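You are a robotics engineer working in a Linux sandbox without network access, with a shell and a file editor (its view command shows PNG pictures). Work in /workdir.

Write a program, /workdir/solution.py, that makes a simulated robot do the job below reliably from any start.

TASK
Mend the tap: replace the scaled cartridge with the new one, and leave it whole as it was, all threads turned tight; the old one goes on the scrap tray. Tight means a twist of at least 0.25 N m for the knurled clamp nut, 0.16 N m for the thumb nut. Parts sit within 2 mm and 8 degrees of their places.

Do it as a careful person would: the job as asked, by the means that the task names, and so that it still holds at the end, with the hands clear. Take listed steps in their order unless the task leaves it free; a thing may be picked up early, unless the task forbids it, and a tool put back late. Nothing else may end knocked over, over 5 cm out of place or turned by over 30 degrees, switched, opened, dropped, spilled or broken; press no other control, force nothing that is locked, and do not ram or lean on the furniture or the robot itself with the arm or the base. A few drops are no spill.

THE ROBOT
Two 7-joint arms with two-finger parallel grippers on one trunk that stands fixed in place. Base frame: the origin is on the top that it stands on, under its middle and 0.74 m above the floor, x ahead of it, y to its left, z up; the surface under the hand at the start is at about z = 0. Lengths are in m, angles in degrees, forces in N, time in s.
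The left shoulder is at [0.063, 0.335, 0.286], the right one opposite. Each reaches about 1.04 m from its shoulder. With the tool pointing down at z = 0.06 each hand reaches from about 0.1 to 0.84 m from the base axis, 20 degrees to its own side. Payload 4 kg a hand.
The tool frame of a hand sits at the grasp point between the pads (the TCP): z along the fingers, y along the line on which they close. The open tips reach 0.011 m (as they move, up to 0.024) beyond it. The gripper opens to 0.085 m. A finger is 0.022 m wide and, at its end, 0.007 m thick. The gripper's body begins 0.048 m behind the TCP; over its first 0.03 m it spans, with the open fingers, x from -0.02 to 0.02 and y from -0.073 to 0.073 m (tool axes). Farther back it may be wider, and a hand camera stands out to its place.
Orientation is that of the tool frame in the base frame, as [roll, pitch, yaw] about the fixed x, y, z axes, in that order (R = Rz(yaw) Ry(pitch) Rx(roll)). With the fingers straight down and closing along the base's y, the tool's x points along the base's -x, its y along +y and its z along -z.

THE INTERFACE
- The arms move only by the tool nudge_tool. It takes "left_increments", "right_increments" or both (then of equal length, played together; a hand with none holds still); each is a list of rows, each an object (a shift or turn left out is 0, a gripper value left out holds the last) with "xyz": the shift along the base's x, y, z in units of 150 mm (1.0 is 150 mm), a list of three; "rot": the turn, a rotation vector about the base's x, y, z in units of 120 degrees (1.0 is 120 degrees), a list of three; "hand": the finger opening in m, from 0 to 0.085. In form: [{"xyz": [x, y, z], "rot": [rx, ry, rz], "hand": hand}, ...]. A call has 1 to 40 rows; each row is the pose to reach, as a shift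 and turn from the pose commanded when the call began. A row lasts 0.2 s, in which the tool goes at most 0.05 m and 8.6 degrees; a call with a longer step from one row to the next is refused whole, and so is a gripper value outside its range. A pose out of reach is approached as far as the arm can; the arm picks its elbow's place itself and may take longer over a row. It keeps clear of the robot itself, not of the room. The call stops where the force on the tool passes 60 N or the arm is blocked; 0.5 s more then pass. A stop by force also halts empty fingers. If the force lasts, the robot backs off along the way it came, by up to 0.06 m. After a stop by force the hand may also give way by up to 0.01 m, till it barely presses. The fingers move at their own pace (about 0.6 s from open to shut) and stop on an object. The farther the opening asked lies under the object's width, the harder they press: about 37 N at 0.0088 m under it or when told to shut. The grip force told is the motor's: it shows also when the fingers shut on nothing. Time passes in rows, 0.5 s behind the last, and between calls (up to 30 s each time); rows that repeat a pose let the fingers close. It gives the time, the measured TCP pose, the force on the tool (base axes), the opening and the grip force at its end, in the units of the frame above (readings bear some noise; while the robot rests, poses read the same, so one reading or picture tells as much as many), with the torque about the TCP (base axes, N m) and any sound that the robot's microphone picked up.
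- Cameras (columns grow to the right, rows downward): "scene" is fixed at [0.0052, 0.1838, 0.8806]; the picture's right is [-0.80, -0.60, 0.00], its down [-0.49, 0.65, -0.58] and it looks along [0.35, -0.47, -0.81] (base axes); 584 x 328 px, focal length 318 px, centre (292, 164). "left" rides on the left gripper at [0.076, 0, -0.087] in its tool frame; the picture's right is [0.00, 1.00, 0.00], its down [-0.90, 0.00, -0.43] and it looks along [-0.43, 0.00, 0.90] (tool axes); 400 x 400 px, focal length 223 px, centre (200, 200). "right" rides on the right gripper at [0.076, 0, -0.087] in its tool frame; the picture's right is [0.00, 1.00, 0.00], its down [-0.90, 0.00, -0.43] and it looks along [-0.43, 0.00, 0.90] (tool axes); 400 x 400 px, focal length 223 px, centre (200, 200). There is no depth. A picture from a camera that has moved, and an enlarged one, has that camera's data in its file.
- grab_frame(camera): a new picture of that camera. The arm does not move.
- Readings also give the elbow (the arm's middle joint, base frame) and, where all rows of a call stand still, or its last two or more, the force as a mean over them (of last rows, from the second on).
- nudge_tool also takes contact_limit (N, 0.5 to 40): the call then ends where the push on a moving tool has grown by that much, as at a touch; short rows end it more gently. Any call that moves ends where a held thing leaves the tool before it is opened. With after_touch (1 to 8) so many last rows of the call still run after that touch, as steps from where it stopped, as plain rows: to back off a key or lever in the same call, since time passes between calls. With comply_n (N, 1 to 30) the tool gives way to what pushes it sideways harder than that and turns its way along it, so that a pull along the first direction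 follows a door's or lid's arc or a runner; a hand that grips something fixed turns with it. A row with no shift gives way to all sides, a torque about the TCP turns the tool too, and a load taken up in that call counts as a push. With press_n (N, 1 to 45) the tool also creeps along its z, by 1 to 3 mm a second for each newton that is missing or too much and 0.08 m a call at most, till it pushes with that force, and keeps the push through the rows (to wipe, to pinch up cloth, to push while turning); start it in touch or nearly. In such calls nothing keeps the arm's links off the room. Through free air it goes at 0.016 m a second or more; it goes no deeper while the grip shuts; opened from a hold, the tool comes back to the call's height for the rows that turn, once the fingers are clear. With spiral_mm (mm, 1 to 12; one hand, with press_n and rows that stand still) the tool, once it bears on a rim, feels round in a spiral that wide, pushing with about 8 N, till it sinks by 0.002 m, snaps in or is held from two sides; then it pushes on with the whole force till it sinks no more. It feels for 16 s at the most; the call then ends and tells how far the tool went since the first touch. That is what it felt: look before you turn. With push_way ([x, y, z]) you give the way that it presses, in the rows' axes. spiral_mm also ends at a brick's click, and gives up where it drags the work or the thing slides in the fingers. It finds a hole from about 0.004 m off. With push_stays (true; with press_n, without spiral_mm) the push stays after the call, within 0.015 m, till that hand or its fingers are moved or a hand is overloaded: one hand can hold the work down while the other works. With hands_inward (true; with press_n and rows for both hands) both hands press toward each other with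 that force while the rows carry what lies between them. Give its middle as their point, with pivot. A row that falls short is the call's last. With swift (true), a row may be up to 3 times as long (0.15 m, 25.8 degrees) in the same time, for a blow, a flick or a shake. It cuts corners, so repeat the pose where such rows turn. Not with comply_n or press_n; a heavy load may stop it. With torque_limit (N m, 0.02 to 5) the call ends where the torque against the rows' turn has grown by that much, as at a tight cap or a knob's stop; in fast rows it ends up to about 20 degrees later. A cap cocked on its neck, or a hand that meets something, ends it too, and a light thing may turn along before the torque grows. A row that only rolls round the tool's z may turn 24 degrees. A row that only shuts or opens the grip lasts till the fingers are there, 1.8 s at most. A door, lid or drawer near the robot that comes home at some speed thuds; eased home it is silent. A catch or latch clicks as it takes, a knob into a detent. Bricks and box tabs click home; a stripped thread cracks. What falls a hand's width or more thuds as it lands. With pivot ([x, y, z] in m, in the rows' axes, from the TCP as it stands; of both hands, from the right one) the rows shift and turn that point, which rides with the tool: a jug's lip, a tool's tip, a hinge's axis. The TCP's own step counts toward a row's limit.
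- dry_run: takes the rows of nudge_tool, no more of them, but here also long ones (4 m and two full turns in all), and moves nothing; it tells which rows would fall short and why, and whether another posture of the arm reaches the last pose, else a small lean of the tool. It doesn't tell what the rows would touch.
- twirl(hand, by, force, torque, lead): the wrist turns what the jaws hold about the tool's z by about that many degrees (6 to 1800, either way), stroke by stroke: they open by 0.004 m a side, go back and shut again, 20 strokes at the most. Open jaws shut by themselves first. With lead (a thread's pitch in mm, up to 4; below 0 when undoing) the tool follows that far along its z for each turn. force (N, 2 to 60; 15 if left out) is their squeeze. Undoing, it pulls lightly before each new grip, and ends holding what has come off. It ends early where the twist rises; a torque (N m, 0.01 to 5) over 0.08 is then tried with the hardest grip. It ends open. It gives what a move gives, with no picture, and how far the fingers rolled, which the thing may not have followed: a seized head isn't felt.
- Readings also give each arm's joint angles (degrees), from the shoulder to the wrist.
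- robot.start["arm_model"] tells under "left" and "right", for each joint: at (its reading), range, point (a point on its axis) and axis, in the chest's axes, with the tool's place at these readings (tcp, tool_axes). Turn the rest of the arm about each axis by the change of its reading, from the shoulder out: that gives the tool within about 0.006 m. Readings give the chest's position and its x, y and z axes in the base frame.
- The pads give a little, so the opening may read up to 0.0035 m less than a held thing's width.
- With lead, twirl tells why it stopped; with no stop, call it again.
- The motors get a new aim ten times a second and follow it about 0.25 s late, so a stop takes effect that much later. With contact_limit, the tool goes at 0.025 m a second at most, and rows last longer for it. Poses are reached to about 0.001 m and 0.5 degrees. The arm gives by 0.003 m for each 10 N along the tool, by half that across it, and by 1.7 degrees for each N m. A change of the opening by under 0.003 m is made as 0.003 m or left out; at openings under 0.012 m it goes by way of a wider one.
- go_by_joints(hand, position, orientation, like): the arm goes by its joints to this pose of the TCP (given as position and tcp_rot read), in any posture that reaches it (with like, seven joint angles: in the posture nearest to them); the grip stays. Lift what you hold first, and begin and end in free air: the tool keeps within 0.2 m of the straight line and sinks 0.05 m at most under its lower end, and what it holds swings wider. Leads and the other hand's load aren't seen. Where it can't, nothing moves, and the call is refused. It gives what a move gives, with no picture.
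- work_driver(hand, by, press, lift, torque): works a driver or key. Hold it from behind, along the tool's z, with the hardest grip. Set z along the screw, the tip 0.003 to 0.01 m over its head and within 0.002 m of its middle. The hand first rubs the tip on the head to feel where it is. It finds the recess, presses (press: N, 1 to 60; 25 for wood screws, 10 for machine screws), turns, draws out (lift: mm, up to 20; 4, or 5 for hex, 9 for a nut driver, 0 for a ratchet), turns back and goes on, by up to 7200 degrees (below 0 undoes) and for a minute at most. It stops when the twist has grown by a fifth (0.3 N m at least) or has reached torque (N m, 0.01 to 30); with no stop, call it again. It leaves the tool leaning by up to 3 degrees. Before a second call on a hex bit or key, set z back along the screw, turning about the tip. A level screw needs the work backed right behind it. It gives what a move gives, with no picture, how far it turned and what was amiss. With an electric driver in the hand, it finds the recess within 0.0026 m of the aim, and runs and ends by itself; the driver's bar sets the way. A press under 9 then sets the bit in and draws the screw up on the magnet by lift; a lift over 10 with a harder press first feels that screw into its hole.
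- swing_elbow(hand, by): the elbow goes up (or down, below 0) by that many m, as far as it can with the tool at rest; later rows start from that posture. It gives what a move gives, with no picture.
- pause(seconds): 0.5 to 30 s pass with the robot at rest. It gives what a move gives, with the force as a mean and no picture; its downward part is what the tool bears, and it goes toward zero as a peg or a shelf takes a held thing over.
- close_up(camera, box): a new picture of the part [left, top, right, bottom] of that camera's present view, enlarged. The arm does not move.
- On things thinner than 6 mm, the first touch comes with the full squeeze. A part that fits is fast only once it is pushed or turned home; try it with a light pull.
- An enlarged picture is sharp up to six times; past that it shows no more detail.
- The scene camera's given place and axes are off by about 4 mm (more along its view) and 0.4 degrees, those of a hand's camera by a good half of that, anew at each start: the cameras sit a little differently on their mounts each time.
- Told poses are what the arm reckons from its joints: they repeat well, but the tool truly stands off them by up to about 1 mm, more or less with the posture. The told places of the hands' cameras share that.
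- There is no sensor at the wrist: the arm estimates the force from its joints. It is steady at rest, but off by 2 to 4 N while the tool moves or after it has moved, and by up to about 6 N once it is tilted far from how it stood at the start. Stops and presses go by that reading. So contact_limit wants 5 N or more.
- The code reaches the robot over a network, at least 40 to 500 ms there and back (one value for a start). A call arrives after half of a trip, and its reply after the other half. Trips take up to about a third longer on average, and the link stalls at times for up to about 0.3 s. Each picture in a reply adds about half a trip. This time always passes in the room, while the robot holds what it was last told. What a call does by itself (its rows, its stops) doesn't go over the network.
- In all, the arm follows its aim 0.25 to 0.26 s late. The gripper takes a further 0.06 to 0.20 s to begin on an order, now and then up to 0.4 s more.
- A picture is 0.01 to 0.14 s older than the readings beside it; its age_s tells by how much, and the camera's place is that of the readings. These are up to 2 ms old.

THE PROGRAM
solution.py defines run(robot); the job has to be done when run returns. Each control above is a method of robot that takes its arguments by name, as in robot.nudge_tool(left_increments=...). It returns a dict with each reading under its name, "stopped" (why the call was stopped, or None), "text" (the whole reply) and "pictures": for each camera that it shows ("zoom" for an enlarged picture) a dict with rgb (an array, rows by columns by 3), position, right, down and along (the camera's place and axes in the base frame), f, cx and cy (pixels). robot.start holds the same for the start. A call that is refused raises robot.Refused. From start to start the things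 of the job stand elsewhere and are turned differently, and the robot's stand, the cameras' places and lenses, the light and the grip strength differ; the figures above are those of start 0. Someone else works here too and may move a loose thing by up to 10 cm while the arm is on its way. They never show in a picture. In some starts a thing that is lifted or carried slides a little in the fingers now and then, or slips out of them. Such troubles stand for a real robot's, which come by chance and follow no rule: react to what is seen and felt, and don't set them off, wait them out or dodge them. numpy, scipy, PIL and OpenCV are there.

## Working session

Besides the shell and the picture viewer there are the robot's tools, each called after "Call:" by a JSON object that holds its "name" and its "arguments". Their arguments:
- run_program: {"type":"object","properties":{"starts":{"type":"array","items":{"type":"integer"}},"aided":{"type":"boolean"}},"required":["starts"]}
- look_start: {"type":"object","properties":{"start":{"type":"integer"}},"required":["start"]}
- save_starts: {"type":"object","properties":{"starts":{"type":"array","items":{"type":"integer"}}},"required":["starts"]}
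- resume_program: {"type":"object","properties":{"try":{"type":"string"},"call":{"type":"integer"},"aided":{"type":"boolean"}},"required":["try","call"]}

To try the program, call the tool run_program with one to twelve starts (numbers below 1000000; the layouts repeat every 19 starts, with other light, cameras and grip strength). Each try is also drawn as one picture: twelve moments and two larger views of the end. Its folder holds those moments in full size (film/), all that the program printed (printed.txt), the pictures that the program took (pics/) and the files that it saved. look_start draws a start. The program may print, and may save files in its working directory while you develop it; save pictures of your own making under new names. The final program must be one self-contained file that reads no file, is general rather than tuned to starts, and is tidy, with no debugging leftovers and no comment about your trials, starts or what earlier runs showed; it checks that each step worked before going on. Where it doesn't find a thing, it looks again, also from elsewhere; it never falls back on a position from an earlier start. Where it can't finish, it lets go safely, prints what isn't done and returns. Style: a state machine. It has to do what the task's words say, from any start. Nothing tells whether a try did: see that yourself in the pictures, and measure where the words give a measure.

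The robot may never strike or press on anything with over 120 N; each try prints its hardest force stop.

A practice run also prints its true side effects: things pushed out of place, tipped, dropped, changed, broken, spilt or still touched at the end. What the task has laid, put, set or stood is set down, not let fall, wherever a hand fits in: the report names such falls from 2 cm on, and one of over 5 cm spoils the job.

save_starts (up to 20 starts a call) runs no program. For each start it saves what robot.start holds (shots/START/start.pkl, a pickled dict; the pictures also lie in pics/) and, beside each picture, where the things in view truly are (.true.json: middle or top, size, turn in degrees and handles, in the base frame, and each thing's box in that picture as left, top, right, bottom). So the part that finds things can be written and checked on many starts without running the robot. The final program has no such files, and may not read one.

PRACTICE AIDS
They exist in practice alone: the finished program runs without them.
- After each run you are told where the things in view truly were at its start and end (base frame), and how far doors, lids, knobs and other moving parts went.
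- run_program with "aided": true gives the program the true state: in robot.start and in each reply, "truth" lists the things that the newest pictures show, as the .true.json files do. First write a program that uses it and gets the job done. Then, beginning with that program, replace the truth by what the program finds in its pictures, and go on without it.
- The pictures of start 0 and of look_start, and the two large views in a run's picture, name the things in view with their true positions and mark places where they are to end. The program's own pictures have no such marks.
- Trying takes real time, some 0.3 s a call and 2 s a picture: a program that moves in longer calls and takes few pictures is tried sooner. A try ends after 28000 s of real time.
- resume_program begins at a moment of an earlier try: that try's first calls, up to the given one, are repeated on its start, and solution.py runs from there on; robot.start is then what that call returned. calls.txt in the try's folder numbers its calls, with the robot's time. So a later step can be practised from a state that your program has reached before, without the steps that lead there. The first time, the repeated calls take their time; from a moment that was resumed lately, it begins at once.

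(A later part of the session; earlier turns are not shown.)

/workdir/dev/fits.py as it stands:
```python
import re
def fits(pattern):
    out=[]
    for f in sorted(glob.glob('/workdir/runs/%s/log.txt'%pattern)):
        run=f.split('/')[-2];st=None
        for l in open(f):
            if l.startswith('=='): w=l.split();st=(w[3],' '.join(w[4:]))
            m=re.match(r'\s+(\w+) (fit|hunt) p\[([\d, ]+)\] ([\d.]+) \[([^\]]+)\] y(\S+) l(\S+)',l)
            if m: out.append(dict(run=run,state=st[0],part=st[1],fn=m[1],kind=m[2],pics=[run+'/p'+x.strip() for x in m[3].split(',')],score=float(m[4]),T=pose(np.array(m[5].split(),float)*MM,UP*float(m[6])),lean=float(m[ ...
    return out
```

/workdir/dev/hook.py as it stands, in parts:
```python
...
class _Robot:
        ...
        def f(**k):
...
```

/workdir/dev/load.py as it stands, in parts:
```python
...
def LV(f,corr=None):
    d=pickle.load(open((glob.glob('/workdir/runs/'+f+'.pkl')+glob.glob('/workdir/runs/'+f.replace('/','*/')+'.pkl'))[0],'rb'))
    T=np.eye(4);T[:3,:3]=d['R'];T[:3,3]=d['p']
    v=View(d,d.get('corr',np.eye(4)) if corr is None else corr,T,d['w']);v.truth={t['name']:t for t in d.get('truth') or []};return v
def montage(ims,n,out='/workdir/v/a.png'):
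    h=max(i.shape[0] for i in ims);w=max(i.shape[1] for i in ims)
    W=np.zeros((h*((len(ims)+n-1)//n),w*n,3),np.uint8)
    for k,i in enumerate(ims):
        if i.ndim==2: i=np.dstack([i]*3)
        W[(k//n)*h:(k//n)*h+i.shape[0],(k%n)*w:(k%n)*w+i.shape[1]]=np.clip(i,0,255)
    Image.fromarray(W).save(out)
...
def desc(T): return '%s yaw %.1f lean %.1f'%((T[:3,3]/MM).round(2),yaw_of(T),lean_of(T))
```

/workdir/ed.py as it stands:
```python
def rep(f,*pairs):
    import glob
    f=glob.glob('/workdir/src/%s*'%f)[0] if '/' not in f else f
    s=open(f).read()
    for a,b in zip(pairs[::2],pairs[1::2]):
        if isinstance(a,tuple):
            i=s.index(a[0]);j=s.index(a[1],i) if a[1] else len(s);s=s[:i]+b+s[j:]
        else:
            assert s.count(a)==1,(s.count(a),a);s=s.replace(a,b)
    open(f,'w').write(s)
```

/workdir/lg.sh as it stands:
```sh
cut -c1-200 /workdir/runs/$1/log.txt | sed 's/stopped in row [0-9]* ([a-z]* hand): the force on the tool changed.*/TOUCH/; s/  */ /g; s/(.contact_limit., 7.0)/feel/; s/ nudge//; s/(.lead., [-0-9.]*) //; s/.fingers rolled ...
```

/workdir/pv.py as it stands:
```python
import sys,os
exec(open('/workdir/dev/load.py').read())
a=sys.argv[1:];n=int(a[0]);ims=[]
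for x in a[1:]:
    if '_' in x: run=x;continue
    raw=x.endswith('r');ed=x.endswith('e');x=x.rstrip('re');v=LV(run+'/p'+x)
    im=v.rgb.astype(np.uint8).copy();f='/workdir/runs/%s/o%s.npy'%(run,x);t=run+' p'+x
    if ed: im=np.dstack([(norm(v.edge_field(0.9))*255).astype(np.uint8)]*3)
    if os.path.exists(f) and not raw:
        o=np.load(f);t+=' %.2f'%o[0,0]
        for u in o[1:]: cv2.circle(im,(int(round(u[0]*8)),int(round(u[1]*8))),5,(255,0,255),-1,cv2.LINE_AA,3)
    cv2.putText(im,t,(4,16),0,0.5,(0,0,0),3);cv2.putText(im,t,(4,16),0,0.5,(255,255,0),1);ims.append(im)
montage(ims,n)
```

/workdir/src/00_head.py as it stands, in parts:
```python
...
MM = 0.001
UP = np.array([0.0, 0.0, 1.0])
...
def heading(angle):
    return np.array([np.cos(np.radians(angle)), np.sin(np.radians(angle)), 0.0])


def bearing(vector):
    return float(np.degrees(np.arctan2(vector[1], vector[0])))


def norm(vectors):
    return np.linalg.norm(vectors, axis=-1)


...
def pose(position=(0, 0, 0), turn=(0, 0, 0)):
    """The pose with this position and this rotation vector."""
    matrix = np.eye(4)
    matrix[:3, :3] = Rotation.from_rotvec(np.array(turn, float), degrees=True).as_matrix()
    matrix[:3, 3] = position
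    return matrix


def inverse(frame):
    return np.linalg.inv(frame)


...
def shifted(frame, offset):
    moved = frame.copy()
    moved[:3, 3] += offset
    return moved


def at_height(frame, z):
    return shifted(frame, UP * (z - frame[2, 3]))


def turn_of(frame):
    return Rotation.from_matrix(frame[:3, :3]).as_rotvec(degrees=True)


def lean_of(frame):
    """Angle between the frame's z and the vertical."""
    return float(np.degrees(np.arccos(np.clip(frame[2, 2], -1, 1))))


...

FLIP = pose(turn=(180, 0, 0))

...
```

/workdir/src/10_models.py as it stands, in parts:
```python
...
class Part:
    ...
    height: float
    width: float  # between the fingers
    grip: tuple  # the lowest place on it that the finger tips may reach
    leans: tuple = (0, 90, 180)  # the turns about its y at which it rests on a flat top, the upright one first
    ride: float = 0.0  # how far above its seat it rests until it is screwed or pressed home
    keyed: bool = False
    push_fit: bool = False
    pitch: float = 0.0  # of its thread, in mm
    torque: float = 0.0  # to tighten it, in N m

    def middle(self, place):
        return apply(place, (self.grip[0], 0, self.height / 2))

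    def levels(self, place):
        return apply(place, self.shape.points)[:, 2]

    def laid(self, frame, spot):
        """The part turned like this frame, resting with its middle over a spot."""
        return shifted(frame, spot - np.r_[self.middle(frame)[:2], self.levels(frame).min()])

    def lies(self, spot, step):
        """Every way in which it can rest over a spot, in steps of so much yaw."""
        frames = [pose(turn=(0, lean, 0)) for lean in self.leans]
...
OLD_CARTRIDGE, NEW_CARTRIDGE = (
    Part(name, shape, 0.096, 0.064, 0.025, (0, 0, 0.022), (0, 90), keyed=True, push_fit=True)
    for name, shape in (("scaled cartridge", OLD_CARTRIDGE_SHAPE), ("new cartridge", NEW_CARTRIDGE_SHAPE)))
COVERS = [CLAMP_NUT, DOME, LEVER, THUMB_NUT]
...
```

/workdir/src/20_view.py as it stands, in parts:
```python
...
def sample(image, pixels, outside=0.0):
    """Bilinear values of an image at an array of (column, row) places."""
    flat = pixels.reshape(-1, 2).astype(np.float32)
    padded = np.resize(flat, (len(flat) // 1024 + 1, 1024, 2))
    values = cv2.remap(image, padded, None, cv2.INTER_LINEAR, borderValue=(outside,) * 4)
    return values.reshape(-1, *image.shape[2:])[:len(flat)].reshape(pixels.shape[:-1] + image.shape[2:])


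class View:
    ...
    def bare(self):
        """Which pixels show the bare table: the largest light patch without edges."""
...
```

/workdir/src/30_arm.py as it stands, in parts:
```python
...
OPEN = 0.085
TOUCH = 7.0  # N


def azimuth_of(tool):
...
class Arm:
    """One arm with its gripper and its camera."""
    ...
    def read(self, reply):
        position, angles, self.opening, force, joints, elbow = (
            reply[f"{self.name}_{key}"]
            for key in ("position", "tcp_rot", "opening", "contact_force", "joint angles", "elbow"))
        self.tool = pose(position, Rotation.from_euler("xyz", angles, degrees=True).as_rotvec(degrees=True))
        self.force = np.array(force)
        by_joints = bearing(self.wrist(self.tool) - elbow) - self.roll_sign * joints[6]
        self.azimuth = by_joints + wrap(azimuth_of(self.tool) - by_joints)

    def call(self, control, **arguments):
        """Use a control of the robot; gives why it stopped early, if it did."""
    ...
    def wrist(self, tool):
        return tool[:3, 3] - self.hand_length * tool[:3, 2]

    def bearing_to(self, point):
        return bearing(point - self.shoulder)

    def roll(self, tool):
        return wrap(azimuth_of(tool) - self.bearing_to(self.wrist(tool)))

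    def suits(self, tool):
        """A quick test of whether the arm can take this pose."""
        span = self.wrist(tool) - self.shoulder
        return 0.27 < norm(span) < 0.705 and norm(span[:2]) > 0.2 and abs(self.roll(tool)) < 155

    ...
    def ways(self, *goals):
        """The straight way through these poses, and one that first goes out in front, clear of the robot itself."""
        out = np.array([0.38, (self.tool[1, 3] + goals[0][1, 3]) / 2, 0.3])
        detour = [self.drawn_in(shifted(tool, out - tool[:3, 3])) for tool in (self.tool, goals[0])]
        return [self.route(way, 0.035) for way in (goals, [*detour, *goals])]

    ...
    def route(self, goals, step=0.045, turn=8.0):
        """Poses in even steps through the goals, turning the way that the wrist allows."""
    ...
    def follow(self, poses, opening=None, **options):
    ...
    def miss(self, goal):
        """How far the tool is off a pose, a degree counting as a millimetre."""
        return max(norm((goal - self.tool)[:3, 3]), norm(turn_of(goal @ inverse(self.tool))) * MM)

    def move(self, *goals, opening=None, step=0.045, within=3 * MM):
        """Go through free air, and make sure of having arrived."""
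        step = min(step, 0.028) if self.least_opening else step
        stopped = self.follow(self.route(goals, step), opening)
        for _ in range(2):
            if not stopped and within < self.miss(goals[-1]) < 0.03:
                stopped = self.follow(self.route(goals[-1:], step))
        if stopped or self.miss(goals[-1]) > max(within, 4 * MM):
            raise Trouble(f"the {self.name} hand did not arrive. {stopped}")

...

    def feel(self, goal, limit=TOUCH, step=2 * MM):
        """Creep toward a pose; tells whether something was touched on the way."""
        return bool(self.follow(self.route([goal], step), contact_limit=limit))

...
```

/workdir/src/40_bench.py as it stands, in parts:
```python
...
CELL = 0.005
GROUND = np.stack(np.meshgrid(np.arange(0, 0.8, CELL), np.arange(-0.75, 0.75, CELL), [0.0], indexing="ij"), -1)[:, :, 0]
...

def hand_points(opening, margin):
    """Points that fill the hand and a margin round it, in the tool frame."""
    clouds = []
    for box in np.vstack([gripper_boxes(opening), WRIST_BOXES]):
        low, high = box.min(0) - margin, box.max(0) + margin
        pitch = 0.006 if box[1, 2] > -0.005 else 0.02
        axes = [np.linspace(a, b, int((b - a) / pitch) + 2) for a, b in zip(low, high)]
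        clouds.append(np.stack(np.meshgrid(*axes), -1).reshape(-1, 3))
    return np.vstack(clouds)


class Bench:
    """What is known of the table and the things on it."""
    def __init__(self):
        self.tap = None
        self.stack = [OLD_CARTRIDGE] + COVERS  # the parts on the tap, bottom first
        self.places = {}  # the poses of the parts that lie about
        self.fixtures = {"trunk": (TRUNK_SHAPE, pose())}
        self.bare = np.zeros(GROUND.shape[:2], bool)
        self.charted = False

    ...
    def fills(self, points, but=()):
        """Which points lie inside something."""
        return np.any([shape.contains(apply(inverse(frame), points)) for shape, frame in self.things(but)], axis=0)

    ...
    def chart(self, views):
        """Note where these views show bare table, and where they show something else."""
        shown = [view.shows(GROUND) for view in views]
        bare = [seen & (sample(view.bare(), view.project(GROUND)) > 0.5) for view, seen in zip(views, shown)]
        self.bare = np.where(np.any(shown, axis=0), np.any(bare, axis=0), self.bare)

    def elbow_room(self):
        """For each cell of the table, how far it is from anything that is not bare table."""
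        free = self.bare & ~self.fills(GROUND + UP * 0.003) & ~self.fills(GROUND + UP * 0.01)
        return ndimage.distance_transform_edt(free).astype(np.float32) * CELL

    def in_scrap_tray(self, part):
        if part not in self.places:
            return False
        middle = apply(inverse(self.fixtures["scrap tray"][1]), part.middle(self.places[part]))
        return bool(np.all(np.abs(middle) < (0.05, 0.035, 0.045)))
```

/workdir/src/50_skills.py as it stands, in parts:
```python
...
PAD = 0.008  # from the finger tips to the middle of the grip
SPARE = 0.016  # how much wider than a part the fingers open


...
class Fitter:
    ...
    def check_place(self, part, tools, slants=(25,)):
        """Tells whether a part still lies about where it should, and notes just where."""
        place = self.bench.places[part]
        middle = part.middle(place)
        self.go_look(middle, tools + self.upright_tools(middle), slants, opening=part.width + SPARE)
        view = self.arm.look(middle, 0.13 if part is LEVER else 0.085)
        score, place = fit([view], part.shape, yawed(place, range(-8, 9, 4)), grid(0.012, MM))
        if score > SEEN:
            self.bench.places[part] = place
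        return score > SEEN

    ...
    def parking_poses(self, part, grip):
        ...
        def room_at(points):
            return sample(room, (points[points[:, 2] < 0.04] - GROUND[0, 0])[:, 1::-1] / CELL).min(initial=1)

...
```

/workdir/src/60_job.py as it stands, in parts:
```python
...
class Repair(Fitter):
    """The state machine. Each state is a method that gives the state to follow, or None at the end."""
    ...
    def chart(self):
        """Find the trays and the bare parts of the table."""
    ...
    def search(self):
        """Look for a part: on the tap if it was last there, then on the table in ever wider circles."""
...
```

```bash
cd /workdir && for s in 14 22; do sh lg.sh 030_start$s | grep -m1 -A9 'DROP thumb' | grep 'fit_lean\|look_r'; done; sh lg.sh 030_start14 | grep -A400 'DROP lever' | grep 'fit_lean\|look_r\|^==' | head -14; for s in 25 21 24 35 36; do echo $s; sh lg.sh 030_start$s | grep -v dry | grep -B3 -A1 'fetch scaled' | head -5; done
```

```text
 look_round hunt p[22] 0.27 [420.3 47.7 14.1] y0.0 l180.0 0.6s
 fit_leaning fit p[23, 24] 0.23 [416.3 47.9 8.4] y-0.2 l70.3 0.1s
 look_round hunt p[25] 0.18 [171.2 59.2 12.1] y-179.6 l90.0 0.8s
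 look_round hunt p[26] 0.15 [ 341. -118. 12.1] y179.0 l90.0 0.7s
 look_round hunt p[21] 0.29 [411.6 49.1 12.1] y8.8 l90.0 0.8s
 fit_leaning fit p[22, 23] 0.24 [421. 74.8 15.3] y97.0 l177.9 0.1s
 fit_leaning fit p[24, 25] 0.26 [420.8 74.3 16.6] y-162.4 l174.9 0.1s
== #532 t843 recover lever
== #533 t844 search lever
 look_round hunt p[136] 0.24 [300.5 57.9 19.4] y99.3 l90.0 2.4s
 fit_leaning fit p[137, 138] 0.23 [284.1 129.1 8.1] y-88.4 l90.9 0.5s
 fit_leaning fit p[139, 140] 0.20 [228.8 161.8 36.4] y6.3 l104.3 0.5s
 look_round hunt p[141] 0.39 [156.2 128.4 19.4] y-85.3 l90.0 2.8s
 fit_leaning fit p[142, 143] 0.21 [164.2 42.6 28.4] y97.0 l105.0 0.5s
 fit_leaning fit p[144, 145] 0.24 [179.1 119.6 15.3] y-89.7 l91.2 0.5s
 look_round hunt p[146] 0.25 [ 343.6 -118.3 19.4] y93.6 l90.0 1.9s
 fit_leaning fit p[147, 148] 0.23 [321.8 -43. 36.1] y-125.6 l160.5 0.5s
 fit_leaning fit p[149, 150] 0.18 [191.1 -11.6 9.6] y18.9 l97.0 0.4s
 look_round hunt p[151] 0.24 [447.2 226.1 19.4] y-42.7 l90.0 2.7s
 fit_leaning fit p[152, 153] 0.15 [530.9 195.3 20.8] y1.8 l89.3 0.5s
 look_round hunt p[154] 0.28 [495.9 140.9 19.4] y21.5 l90.0 1.7s
25
 examine hunt p[49, 50] 0.22 [328.5 168.9 15.7] y-0.8 l90.0 2.1s
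 examine fit p[49, 50] 0.26 [328.6 169. 14.3] y56.1 l90.0 0.7s
 fit_leaning fit p[49, 50] 0.50 [329. 170.7 10.8] y-33.4 l89.3 0.8s
== #319 t557 fetch scaled cartridge
!! TROUBLE the hand cannot get at it
21
 examine hunt p[83, 84] 0.25 [227.5 128.6 15.7] y97.7 l90.0 1.3s
 examine fit p[83, 84] 0.51 [228.8 127.7 12.1] y177.8 l90.0 0.5s
 fit_leaning fit p[83, 84] 0.51 [229. 127.7 12.2] y88.3 l90.0 0.5s
== #411 t824 fetch scaled cartridge
!! TROUBLE the hand cannot get at it
24
 examine hunt p[47, 48] 0.29 [316.6 60.2 15.7] y99.6 l90.0 2.0s
 examine fit p[47, 48] 0.30 [316.8 60.2 15.5] y60.1 l90.0 0.8s
 fit_leaning fit p[47, 48] 0.49 [315.7 59.9 13.1] y-25.5 l90.6 0.7s
== #294 t556 fetch scaled cartridge
!! TROUBLE the hand cannot get at it
35
 examine hunt p[96, 97] 0.32 [324.4 -30.2 15.7] y-82.7 l90.0 1.5s
 examine fit p[96, 97] 0.53 [324.1 -29.2 12.7] y-90.0 l90.0 0.5s
 fit_leaning fit p[96, 97] 0.58 [324.1 -29.3 12.9] y89.4 l90.1 0.5s
== #450 t898 fetch scaled cartridge
!! TROUBLE the hand cannot get at it
36
 look_round hunt p[76] 0.05 [188.2 475. 15.7] y159.6 l90.0 2.6s
 look_round hunt p[77] 0.18 [684.6 78.1 15.7] y22.5 l90.0 1.5s
 look_round hunt p[78] 0.13 [681.9 452.6 15.7] y-179.5 l90.0 1.5s
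== #4677 t3349 fetch scaled cartridge
 #4687 l [508.6 224.1 57.7] F [-5. 6.1 10.6] M0.68 w40.9 stopped in row 1 (left hand): the force on the tool passed its limit a {'stops so far': '1, the hardest at 62 N'}
```

```bash
cd /workdir && python pv.py 4 030_start14 22 23r 24r 136 030_start22 22 23r 030_start25 49 030_start21 83
```

```text
(no output)
```

View /workdir/v/a.png

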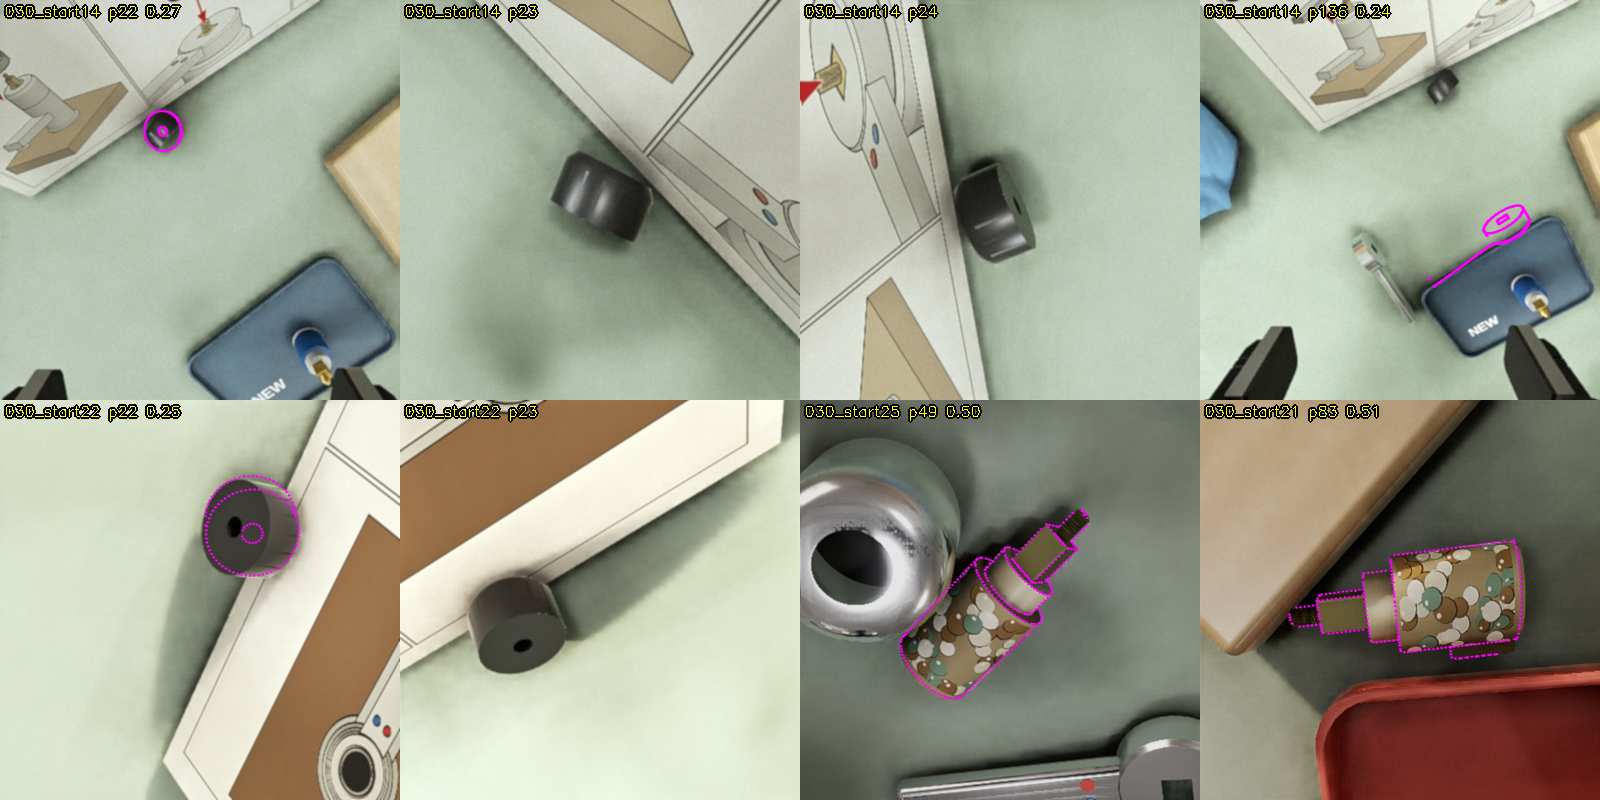

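```bash
cd /workdir && for s in 24 37 14 36; do echo "S$s"; grep 'dry' runs/030_start$s/log.txt | sed 's/would fall short: row[^(]*//; s/(row [0-9]*://; s/; short by.*//' | cut -c1-70 | sort | uniq -c | sort -rn | head -4; grep SHORT runs/030_start$s/log.txt | head -4 | sed 's/  */ /g; s/right_pos.*//; s/left joints.*//'| cut -c1-220; done; sh lg.sh 030_start37 | grep -B8 -m1 'fell short' | cut -c1-150; grep -h 'swing\|push_stays' runs/030_start{14,21,22}/log.txt | sed 's/  */ /g' | cut -c1-130; cat > dev/st.py <<'E'
import io,types
def state(run,n):
    SH={k:v for k,v in globals().items() if k.endswith('_SHAPE')};r=types.SimpleNamespace(Refused=KeyError)
    objs={'robot':r,'bench':Bench(),'arm:left':Arm.__new__(Arm),'arm:right':Arm.__new__(Arm),**{p.name:p for p in COVERS+[OLD_CARTRIDGE,NEW_CARTRIDGE]},**SH}
    u=pickle.Unpickler(open('/workdir/runs/%s/s%d.pkl'%(run,n),'rb'));u.persistent_load=objs.get;name,jd,bd,ad=u.load()
    for d in ad: objs['arm:'+d['name']].__dict__.update(d)
    j=Repair.__new__(Repair);j.__dict__.update(jd);j.bench.__dict__.update(bd);j.troubles=(Trouble,);return j
Arm.can_go=lambda *a:True
E
cat > /tmp/a.py <<'E'
exec(open('/workdir/dev/load.py').read());exec(open('/workdir/dev/st.py').read())
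for r,n in (('24',426),('37',408),('36',4677),('14',1225)):
    j=state('030_start'+r,n);print(r,desc(j.arm.tool),'az',j.arm.azimuth,'roll',j.arm.roll(j.arm.tool),'wrist',j.arm.wrist(j.arm.tool))
for r,n in (('24',294),('35',450),('36',6268),('36',4677)):
    j=state('030_start'+r,n);print(r,{p.name[:3]:'%s az%.0f l%.0f'%((p.middle(T)/MM).astype(int),bearing(T[:,2]),lean_of(T)) for p,T in j.bench.places.items()},{k[:6]:desc(v[1])[:-9] for k,v in j.bench.fixtures.items() if k[0] in 'ls'})
E
python /tmp/a.py
```

```text
S24
     22    dry left hand  the arm would meet the robot's body
     10    dry left hand  joint 1 at its end (1 is at the shoulder)
      8    dry left hand  the arm would meet the robot's body; shor
      7    dry left hand  the arm would meet the robot's bod
S37
     44    dry left hand  joint 6, 7 at its end (1 is at the shoulder)
     10    dry left hand  joint 7 at its end (1 is at the shoulder)
      8    dry left hand  joint 5, 7 at its end (1 is at the shoulder)
      6    dry left hand  the arm would meet the other arm
 #300 SHORT [ 305.9 -140.8 218.7] [68.2, 32.0, 9.0, 79.6, 175.5, -66.0, 175.0] row 7 (row 7: joint 5, 7 at its end (1 is at the shoulder); short by 0.001 m and 7.0 degrees) 
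S14
   6823    dry left hand  joint 1, 3 at its end (1 is at the shoulder)
    503    dry left hand  joint 1, 3 at its end (1 is at the shoulder); short
    435    dry left hand  joint 1, 3 at its end (1 is at the shoulder); s
    391    dry left hand  joint 1, 3 at its end (1 is at the shoulder); short 
 #1225 SHORT [ 112.1 -129.2 407.7] [-139.8, -65.7, 43.0, 78.2, 68.4, 117.6, 175.6] row 6 (row 6: joint 6, 7 at its end (1 is at the shoulder); short by 0.006 m and 1.0 degrees) 
S36
   5435    dry left hand  joint 5, 7 at its end (1 is at the shoulder)
    305    dry left hand  joint 5, 7 at its end (1 is at the shoulder); short 
    143    dry left hand  joint 5, 7 at its end (1 is at the shoulder); sh
    119    dry left hand  joint 5, 7 at its end (1 is at the shoulder); shor
 #194 SHORT [427.3 216. 117.8] [12.3, 25.5, -6.8, 114.1, -175.1, -40.4, -175.6] row 7 (row 7: joint 5, 7 at its end (1 is at the shoulder); short by 0.002 m and 9.0 degrees) 
 #4017 SHORT [208.3 -89.6 135.7] [65.4, 29.9, -7.1, 101.4, -175.6, -48.8, -175.4] w 15 (row 15: joint 5, 7 at its end (1 is at the shoulder); short by 0.001 m and 8.0 degrees) 
 #4022 SHORT [208.7 -89.4 136.9] [65.7, 29.8, -6.7, 101.2, -175.6, -49.2, -175.3] w 15 (row 15: joint 5, 7 at its end (1 is at the shoulder); short by 0.0 m and 8.0 degrees) 
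 #4027 SHORT [208.9 -89.7 137.6] [65.6, 29.9, -7.2, 101.0, -175.1, -49.6, -175.7] w 15 (row 15: joint 5, 7 at its end (1 is at the shoulder); short by 0.001 m and 8.0 degrees) 
 dry left hand would fall short: row 10, 11, 12, 13, 14, 15, 16, 17, 18, 19 (row 10: joint 6 at its end (1 is at the shoulder); short b
 dry left hand would fall short: row 2, 6, 7, 8, 9, 10, 11, 12, 13, 14, 15, 16, 17, 18 (row 2: joint 7 at its end (1 is at the shoulder
 dry left hand would fall short: row 10, 11, 12, 13, 14, 15, 16, 17, 18 (row 10: joint 6 at its end (1 is at the shoulder); short by 0.
 dry left hand would fall short: row 2, 6, 7, 8, 9, 10, 11, 12, 14, 15, 16, 17, 18 (row 2: joint 7 at its end (1 is at the shoulder); s
 dry left hand would fall short: row 12, 13, 14, 15, 16, 17, 18, 19 (row 12: the arm would meet the other arm; short by 0.009 m and 12.
 dry left hand would fall short: row 2, 6, 7, 8, 9, 10, 11, 12, 14, 15, 16, 17, 18 (row 2: joint 7 at its end (1 is at the shoulder); s
 dry left hand would fall short: row 13 (row 13: joint 5, 6 at its end (1 is at the shoulder); short by 0.003 m and 288.0 degrees; anot
 #300 SHORT [ 305.9 -140.8 218.7] [68.2, 32.0, 9.0, 79.6, 175.5, -66.0, 175.0] row 7 (row 7: joint 5, 7 at its end (1 is at the shoulder); short by 0.
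!! TROUBLE the left hand did not arrive. it fell short
 #675 r swing ('by', 0.15) [ 299.2 -159.2 125.8] F [ 2.2 -0.1 1.5] M0.25 w85.2 [0.2619, -0.251, 0.646] 
 #678 r nudge ('press_n', 40) ('push_stays', True) [ 268.9 -107.1 45.3] F [ 0.3 -0.5 40.9] M0.11 w85.6 [0.323, -0.2129, 0.5931] 
 #774 r swing ('by', 0.15) [ 299.6 -159.2 126.3] F [2.9 0.7 2. ] M0.50 w85.2 [0.262, -0.275, 0.6512] 
 #777 r nudge ('press_n', 40) ('push_stays', True) [ 269.4 -106.9 45. ] F [ 2.5 -1.8 40.9] M0.49 w85.6 [0.328, -0.2418, 0.5979] 
 #233 l swing ('by', 0.15) [408.1 199.1 125.7] F [-1.1 -1.7 1.5] M0.07 w85.2 [0.3712, 0.352, 0.5689] 
 #236 l nudge ('press_n', 40) ('push_stays', True) [350.8 183. 44.8] F [-3.9 0.9 40.6] M0.16 w85.6 [0.4072, 0.4211, 0.506] 
 #334 l swing ('by', 0.15) [408. 199.4 126.2] F [-0.7 -0.7 0.6] M0.20 w85.2 [0.3679, 0.3372, 0.573] 
 #337 l nudge ('press_n', 40) ('push_stays', True) [351.1 183.6 45. ] F [-4.7 1.8 41.1] M0.30 w85.6 [0.4068, 0.4201, 0.5068] 
24 [491.9 262.7 206.4] yaw 170.9 lean 179.6 az -369.1 roll 0.36268623470118655 wrist [0.494  0.2624 0.5159]
37 [532.8 387.9 206.9] yaw 96.6 lean 179.7 az 6.599650933440728 roll -0.03228798235173258 wrist [0.5316 0.3888 0.5164]
36 [573.  371.5 206.9] yaw -16.6 lean 179.8 az -16.599999999999994 roll -20.885767684850975 wrist [0.5733 0.3725 0.5164]
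14 [ 112.1 -129.2  407.7] yaw -136.3 lean 160.1 az -314.0701712050719 roll 118.33882264437477 wrist [ 0.1868 -0.0549  0.6987]
24 {'new': '[220  70  36] az0 l0', 'thu': '[377  40  12] az63 l90', 'lev': '[385 182   9] az-136 l176', 'dom': '[488 171  18] az-4 l180', 'cla': '[344  89  13] az0 l0'} {'leafle': '[ 406.17 -154.46    0.  ] yaw 179.2', 'spares': '[223.17  89.09   0.  ] yaw 89.9', 'scrap ': '[ 257.38 -252.05    0.  ] yaw 27.6'}
35 {'new': '[174 -38  36] az0 l0', 'thu': '[386 202   6] az0 l0', 'lev': '[327 109   5] az94 l10', 'dom': '[287 -68  18] az0 l0', 'cla': '[386  64  12] az2 l180'} {'leafle': '[ 367.61 -239.83    0.  ] yaw -172.8', 'spares': '[180.83 -20.17   0.  ] yaw 82.5', 'scrap ': '[ 206.94 -372.38    0.  ] yaw 159.0'}
36 {'thu': '[320 102   6] az0 l0', 'lev': '[348 -31  11] az-64 l176', 'dom': '[677 448  23] az-180 l86', 'sca': '[ 201 -314   17] az-79 l90'} {'leafle': '[ 394.46 -156.23    0.  ] yaw -177.1', 'spares': '[185.33  88.48   0.  ] yaw 98.2', 'scrap ': '[ 202.63 -313.4     0.  ] yaw 98.7'}
36 {'new': '[184  69  36] az0 l0', 'thu': '[320 102   6] az0 l0', 'lev': '[348 -31  11] az-64 l176', 'dom': '[677 448  23] az-180 l86', 'cla': '[455  78  21] az-59 l90', 'sca': '[415 166  17] az33 l90'} {'leafle': '[ 394.46 -156.23    0.  ] yaw -177.1', 'spares': '[185.33  88.48   0.  ] yaw 98.2', 'scrap ': '[ 203.74 -310.25    0.  ] yaw 99.6'}
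```

```bash
cd /workdir && python - <<'E'
import pickle,numpy as np
for s in (0,2,3,5,16):
    d=pickle.load(open(f'shots/{s}/start.pkl','rb'));print(d['left_joint angles'],d['left_position'],d['right_joint angles'],d['right_position'])
m=d['arm_model']['left'];print(m['range'],np.round(m['point'],3).tolist())
E
cat > solution.py <<'E'
def run(robot):
    s=robot.start;print(s['left_position'],s['left_joint angles'])
    r=robot.nudge_tool(left_increments=[{'xyz':[0,0,.25*k]} for k in range(1,5)]);print(r['left_position'],r['left_joint angles'])
    for p,o in (([0.42,0.15,0.36],[180,0,-30]),(r['left_position'],r['left_tcp_rot']),([0.6,0.15,0.42],[180,-35,-20]),([0.7,0.15,0.5],[180,-55,-15])):
        try:
            r=robot.go_by_joints(hand='left',position=p,orientation=o,like=[30,20,0,80,0,70,0]);print('ok',p,r['t'],r['left_position'],r['left_joint angles'],r['stopped'],r['text'][-200:] if 0 else '')
        except robot.Refused as e: print('refused',p,e)
E
```

```text
[30.3, 40.8, -10.4, 45.0, 6.8, 94.6, 142.3] [0.5441, 0.0001, 0.322] [2.9, 7.7, 33.7, 82.5, -4.3, 91.1, -149.5] [0.3944, -0.4875, 0.3985]
[15.8, 6.6, 40.9, 90.2, -4.3, 84.8, -154.8] [0.3982, 0.4499, 0.365] [47.7, 20.5, 2.1, 78.1, -0.8, 81.4, 134.4] [0.3761, 0.0027, 0.323]
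[1.1, 6.4, 33.9, 83.4, -3.5, 91.2, -147.3] [0.3789, 0.4995, 0.4004] [52.6, 26.0, 3.1, 73.9, -1.4, 80.0, 130.4] [0.3726, 0.0538, 0.2999]
[35.1, 30.8, -10.5, 51.1, 5.4, 98.5, 136.6] [0.4605, -0.0067, 0.3853] [29.5, 15.4, 66.8, 83.3, -14.2, 90.3, -143.6] [0.4249, -0.4616, 0.3812]
[29.5, 44.8, -20.9, 43.0, 14.6, 93.9, 136.4] [0.5425, -0.0313, 0.2998] [-0.8, 0.8, 11.2, 83.5, -0.2, 95.7, -168.1] [0.3745, -0.3936, 0.4283]
[[-175.0, 175.0], [-126.0, 126.0], [-175.0, 175.0], [2.0, 145.0], [-175.0, 175.0], [-117.0, 117.0], [-175.0, 175.0]] [[0.06, 0.33, -0.128], [0.063, 0.335, 0.0], [0.195, 0.267, 0.149], [0.32, 0.19, 0.3], [0.466, 0.042, 0.316], [0.542, -0.031, 0.324], [0.542, -0.031, 0.156]]
```

Call:
{"name": "resume_program", "arguments": {"try": "030_start37", "call": 408}}

```text
start 37: the program ran to its end; ended at 692 s after 5 calls; force stops 0; side effects: old cartridge was dropped, not set down; picture: runs/031_start37/film.png
truly, at the start (base frame, m): new cartridge middle [0.271, 0.014, 0.036], turned -99.0 degrees; tap lever middle [0.27, -0.14, 0.149], turned -90.0 degrees; dome cover middle [0.308, -0.14, 0.12], turned -90.0 degrees; thumb nut middle [0.308, -0.14, 0.159], turned -90.0 degrees; scrap tray middle [0.214, -0.397, 0.014], turned 178.0 degrees; mixer tap leaflet middle [0.61, -0.122, 0.133], turned -94.0 degrees; yellow whale t-shirt middle [0.604, -0.547, 0.033], its own corners (two of the hem, then the upper outer ends) [[0.692, -0.512, 0.013], [0.61, -0.507, 0.002], [0.527, -0.479, 0.004], [0.639, -0.639, 0.001]], the middle of its top edge [0.523, -0.585, 0.006], 21% lying open; spare mixer tap middle [0.29, -0.14, 0.058], turned -90.0 degrees
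truly, at the end (base frame, m): 
[0.5328, 0.3878, 0.2071] [34.2, 45.1, 75.9, 90.8, 135.5, -79.4, -140.3]
[0.5329, 0.3878, 0.3574] [32.5, 37.2, 80.4, 70.6, 142.5, -99.5, -148.4]
ok [0.42, 0.15, 0.36] 685.0 [0.4201, 0.1501, 0.3603] [25.4, 12.2, -1.2, 82.8, 0.2, 84.9, 3.2] None 
ok [0.5329, 0.3878, 0.3574] 686.9 [0.5328, 0.3881, 0.357] [6.9, 23.0, 23.0, 69.5, -8.9, 89.1, 8.0] None 
ok [0.6, 0.15, 0.42] 689.7 [0.6005, 0.1495, 0.4205] [26.1, 10.6, 10.7, 84.1, -5.4, 50.6, 5.9] None 
ok [0.7, 0.15, 0.5] 691.5 [0.7004, 0.1496, 0.4992] [40.5, 14.2, 32.8, 80.8, -17.7, 32.8, 12.4] None
```

Call:
{"name": "resume_program", "arguments": {"try": "030_start24", "call": 426}}

```text
start 24: the program ran to its end; ended at 766 s after 5 calls; force stops 0; side effects: old cartridge was dropped, not set down; picture: runs/032_start24/film.png
truly, at the start (base frame, m): new cartridge middle [0.218, 0.07, 0.036], turned -90.0 degrees; tap lever middle [0.221, -0.09, 0.149], turned -90.0 degrees; dome cover middle [0.258, -0.09, 0.12], turned -90.0 degrees; thumb nut middle [0.258, -0.09, 0.159], turned -90.0 degrees; scrap tray middle [0.257, -0.253, 0.014], turned -152.0 degrees; mixer tap leaflet middle [0.505, -0.158, 0.133], turned -91.0 degrees; spare mixer tap middle [0.241, -0.09, 0.058], turned -90.0 degrees
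truly, at the end (base frame, m): 
[0.4919, 0.2626, 0.2066] [143.4, -41.6, 106.7, 98.1, -138.5, -73.2, 142.9]
[0.4919, 0.2621, 0.3574] [142.4, -35.1, 97.3, 78.3, -145.0, -95.6, 149.5]
ok [0.42, 0.15, 0.36] 760.5 [0.4199, 0.1499, 0.3605] [26.4, 12.2, 0.1, 82.8, -0.1, 85.0, 3.9] None 
ok [0.4919, 0.2621, 0.3574] 761.9 [0.4918, 0.2626, 0.3574] [14.3, 17.1, 8.3, 76.8, -2.6, 86.5, 2.9] None 
ok [0.6, 0.15, 0.42] 764.5 [0.5998, 0.149, 0.42] [26.8, 10.5, 11.4, 84.4, -5.4, 50.3, 5.7] None 
ok [0.7, 0.15, 0.5] 766.2 [0.7005, 0.1494, 0.4997] [40.3, 14.2, 32.9, 80.7, -18.8, 32.9, 13.5] None
```

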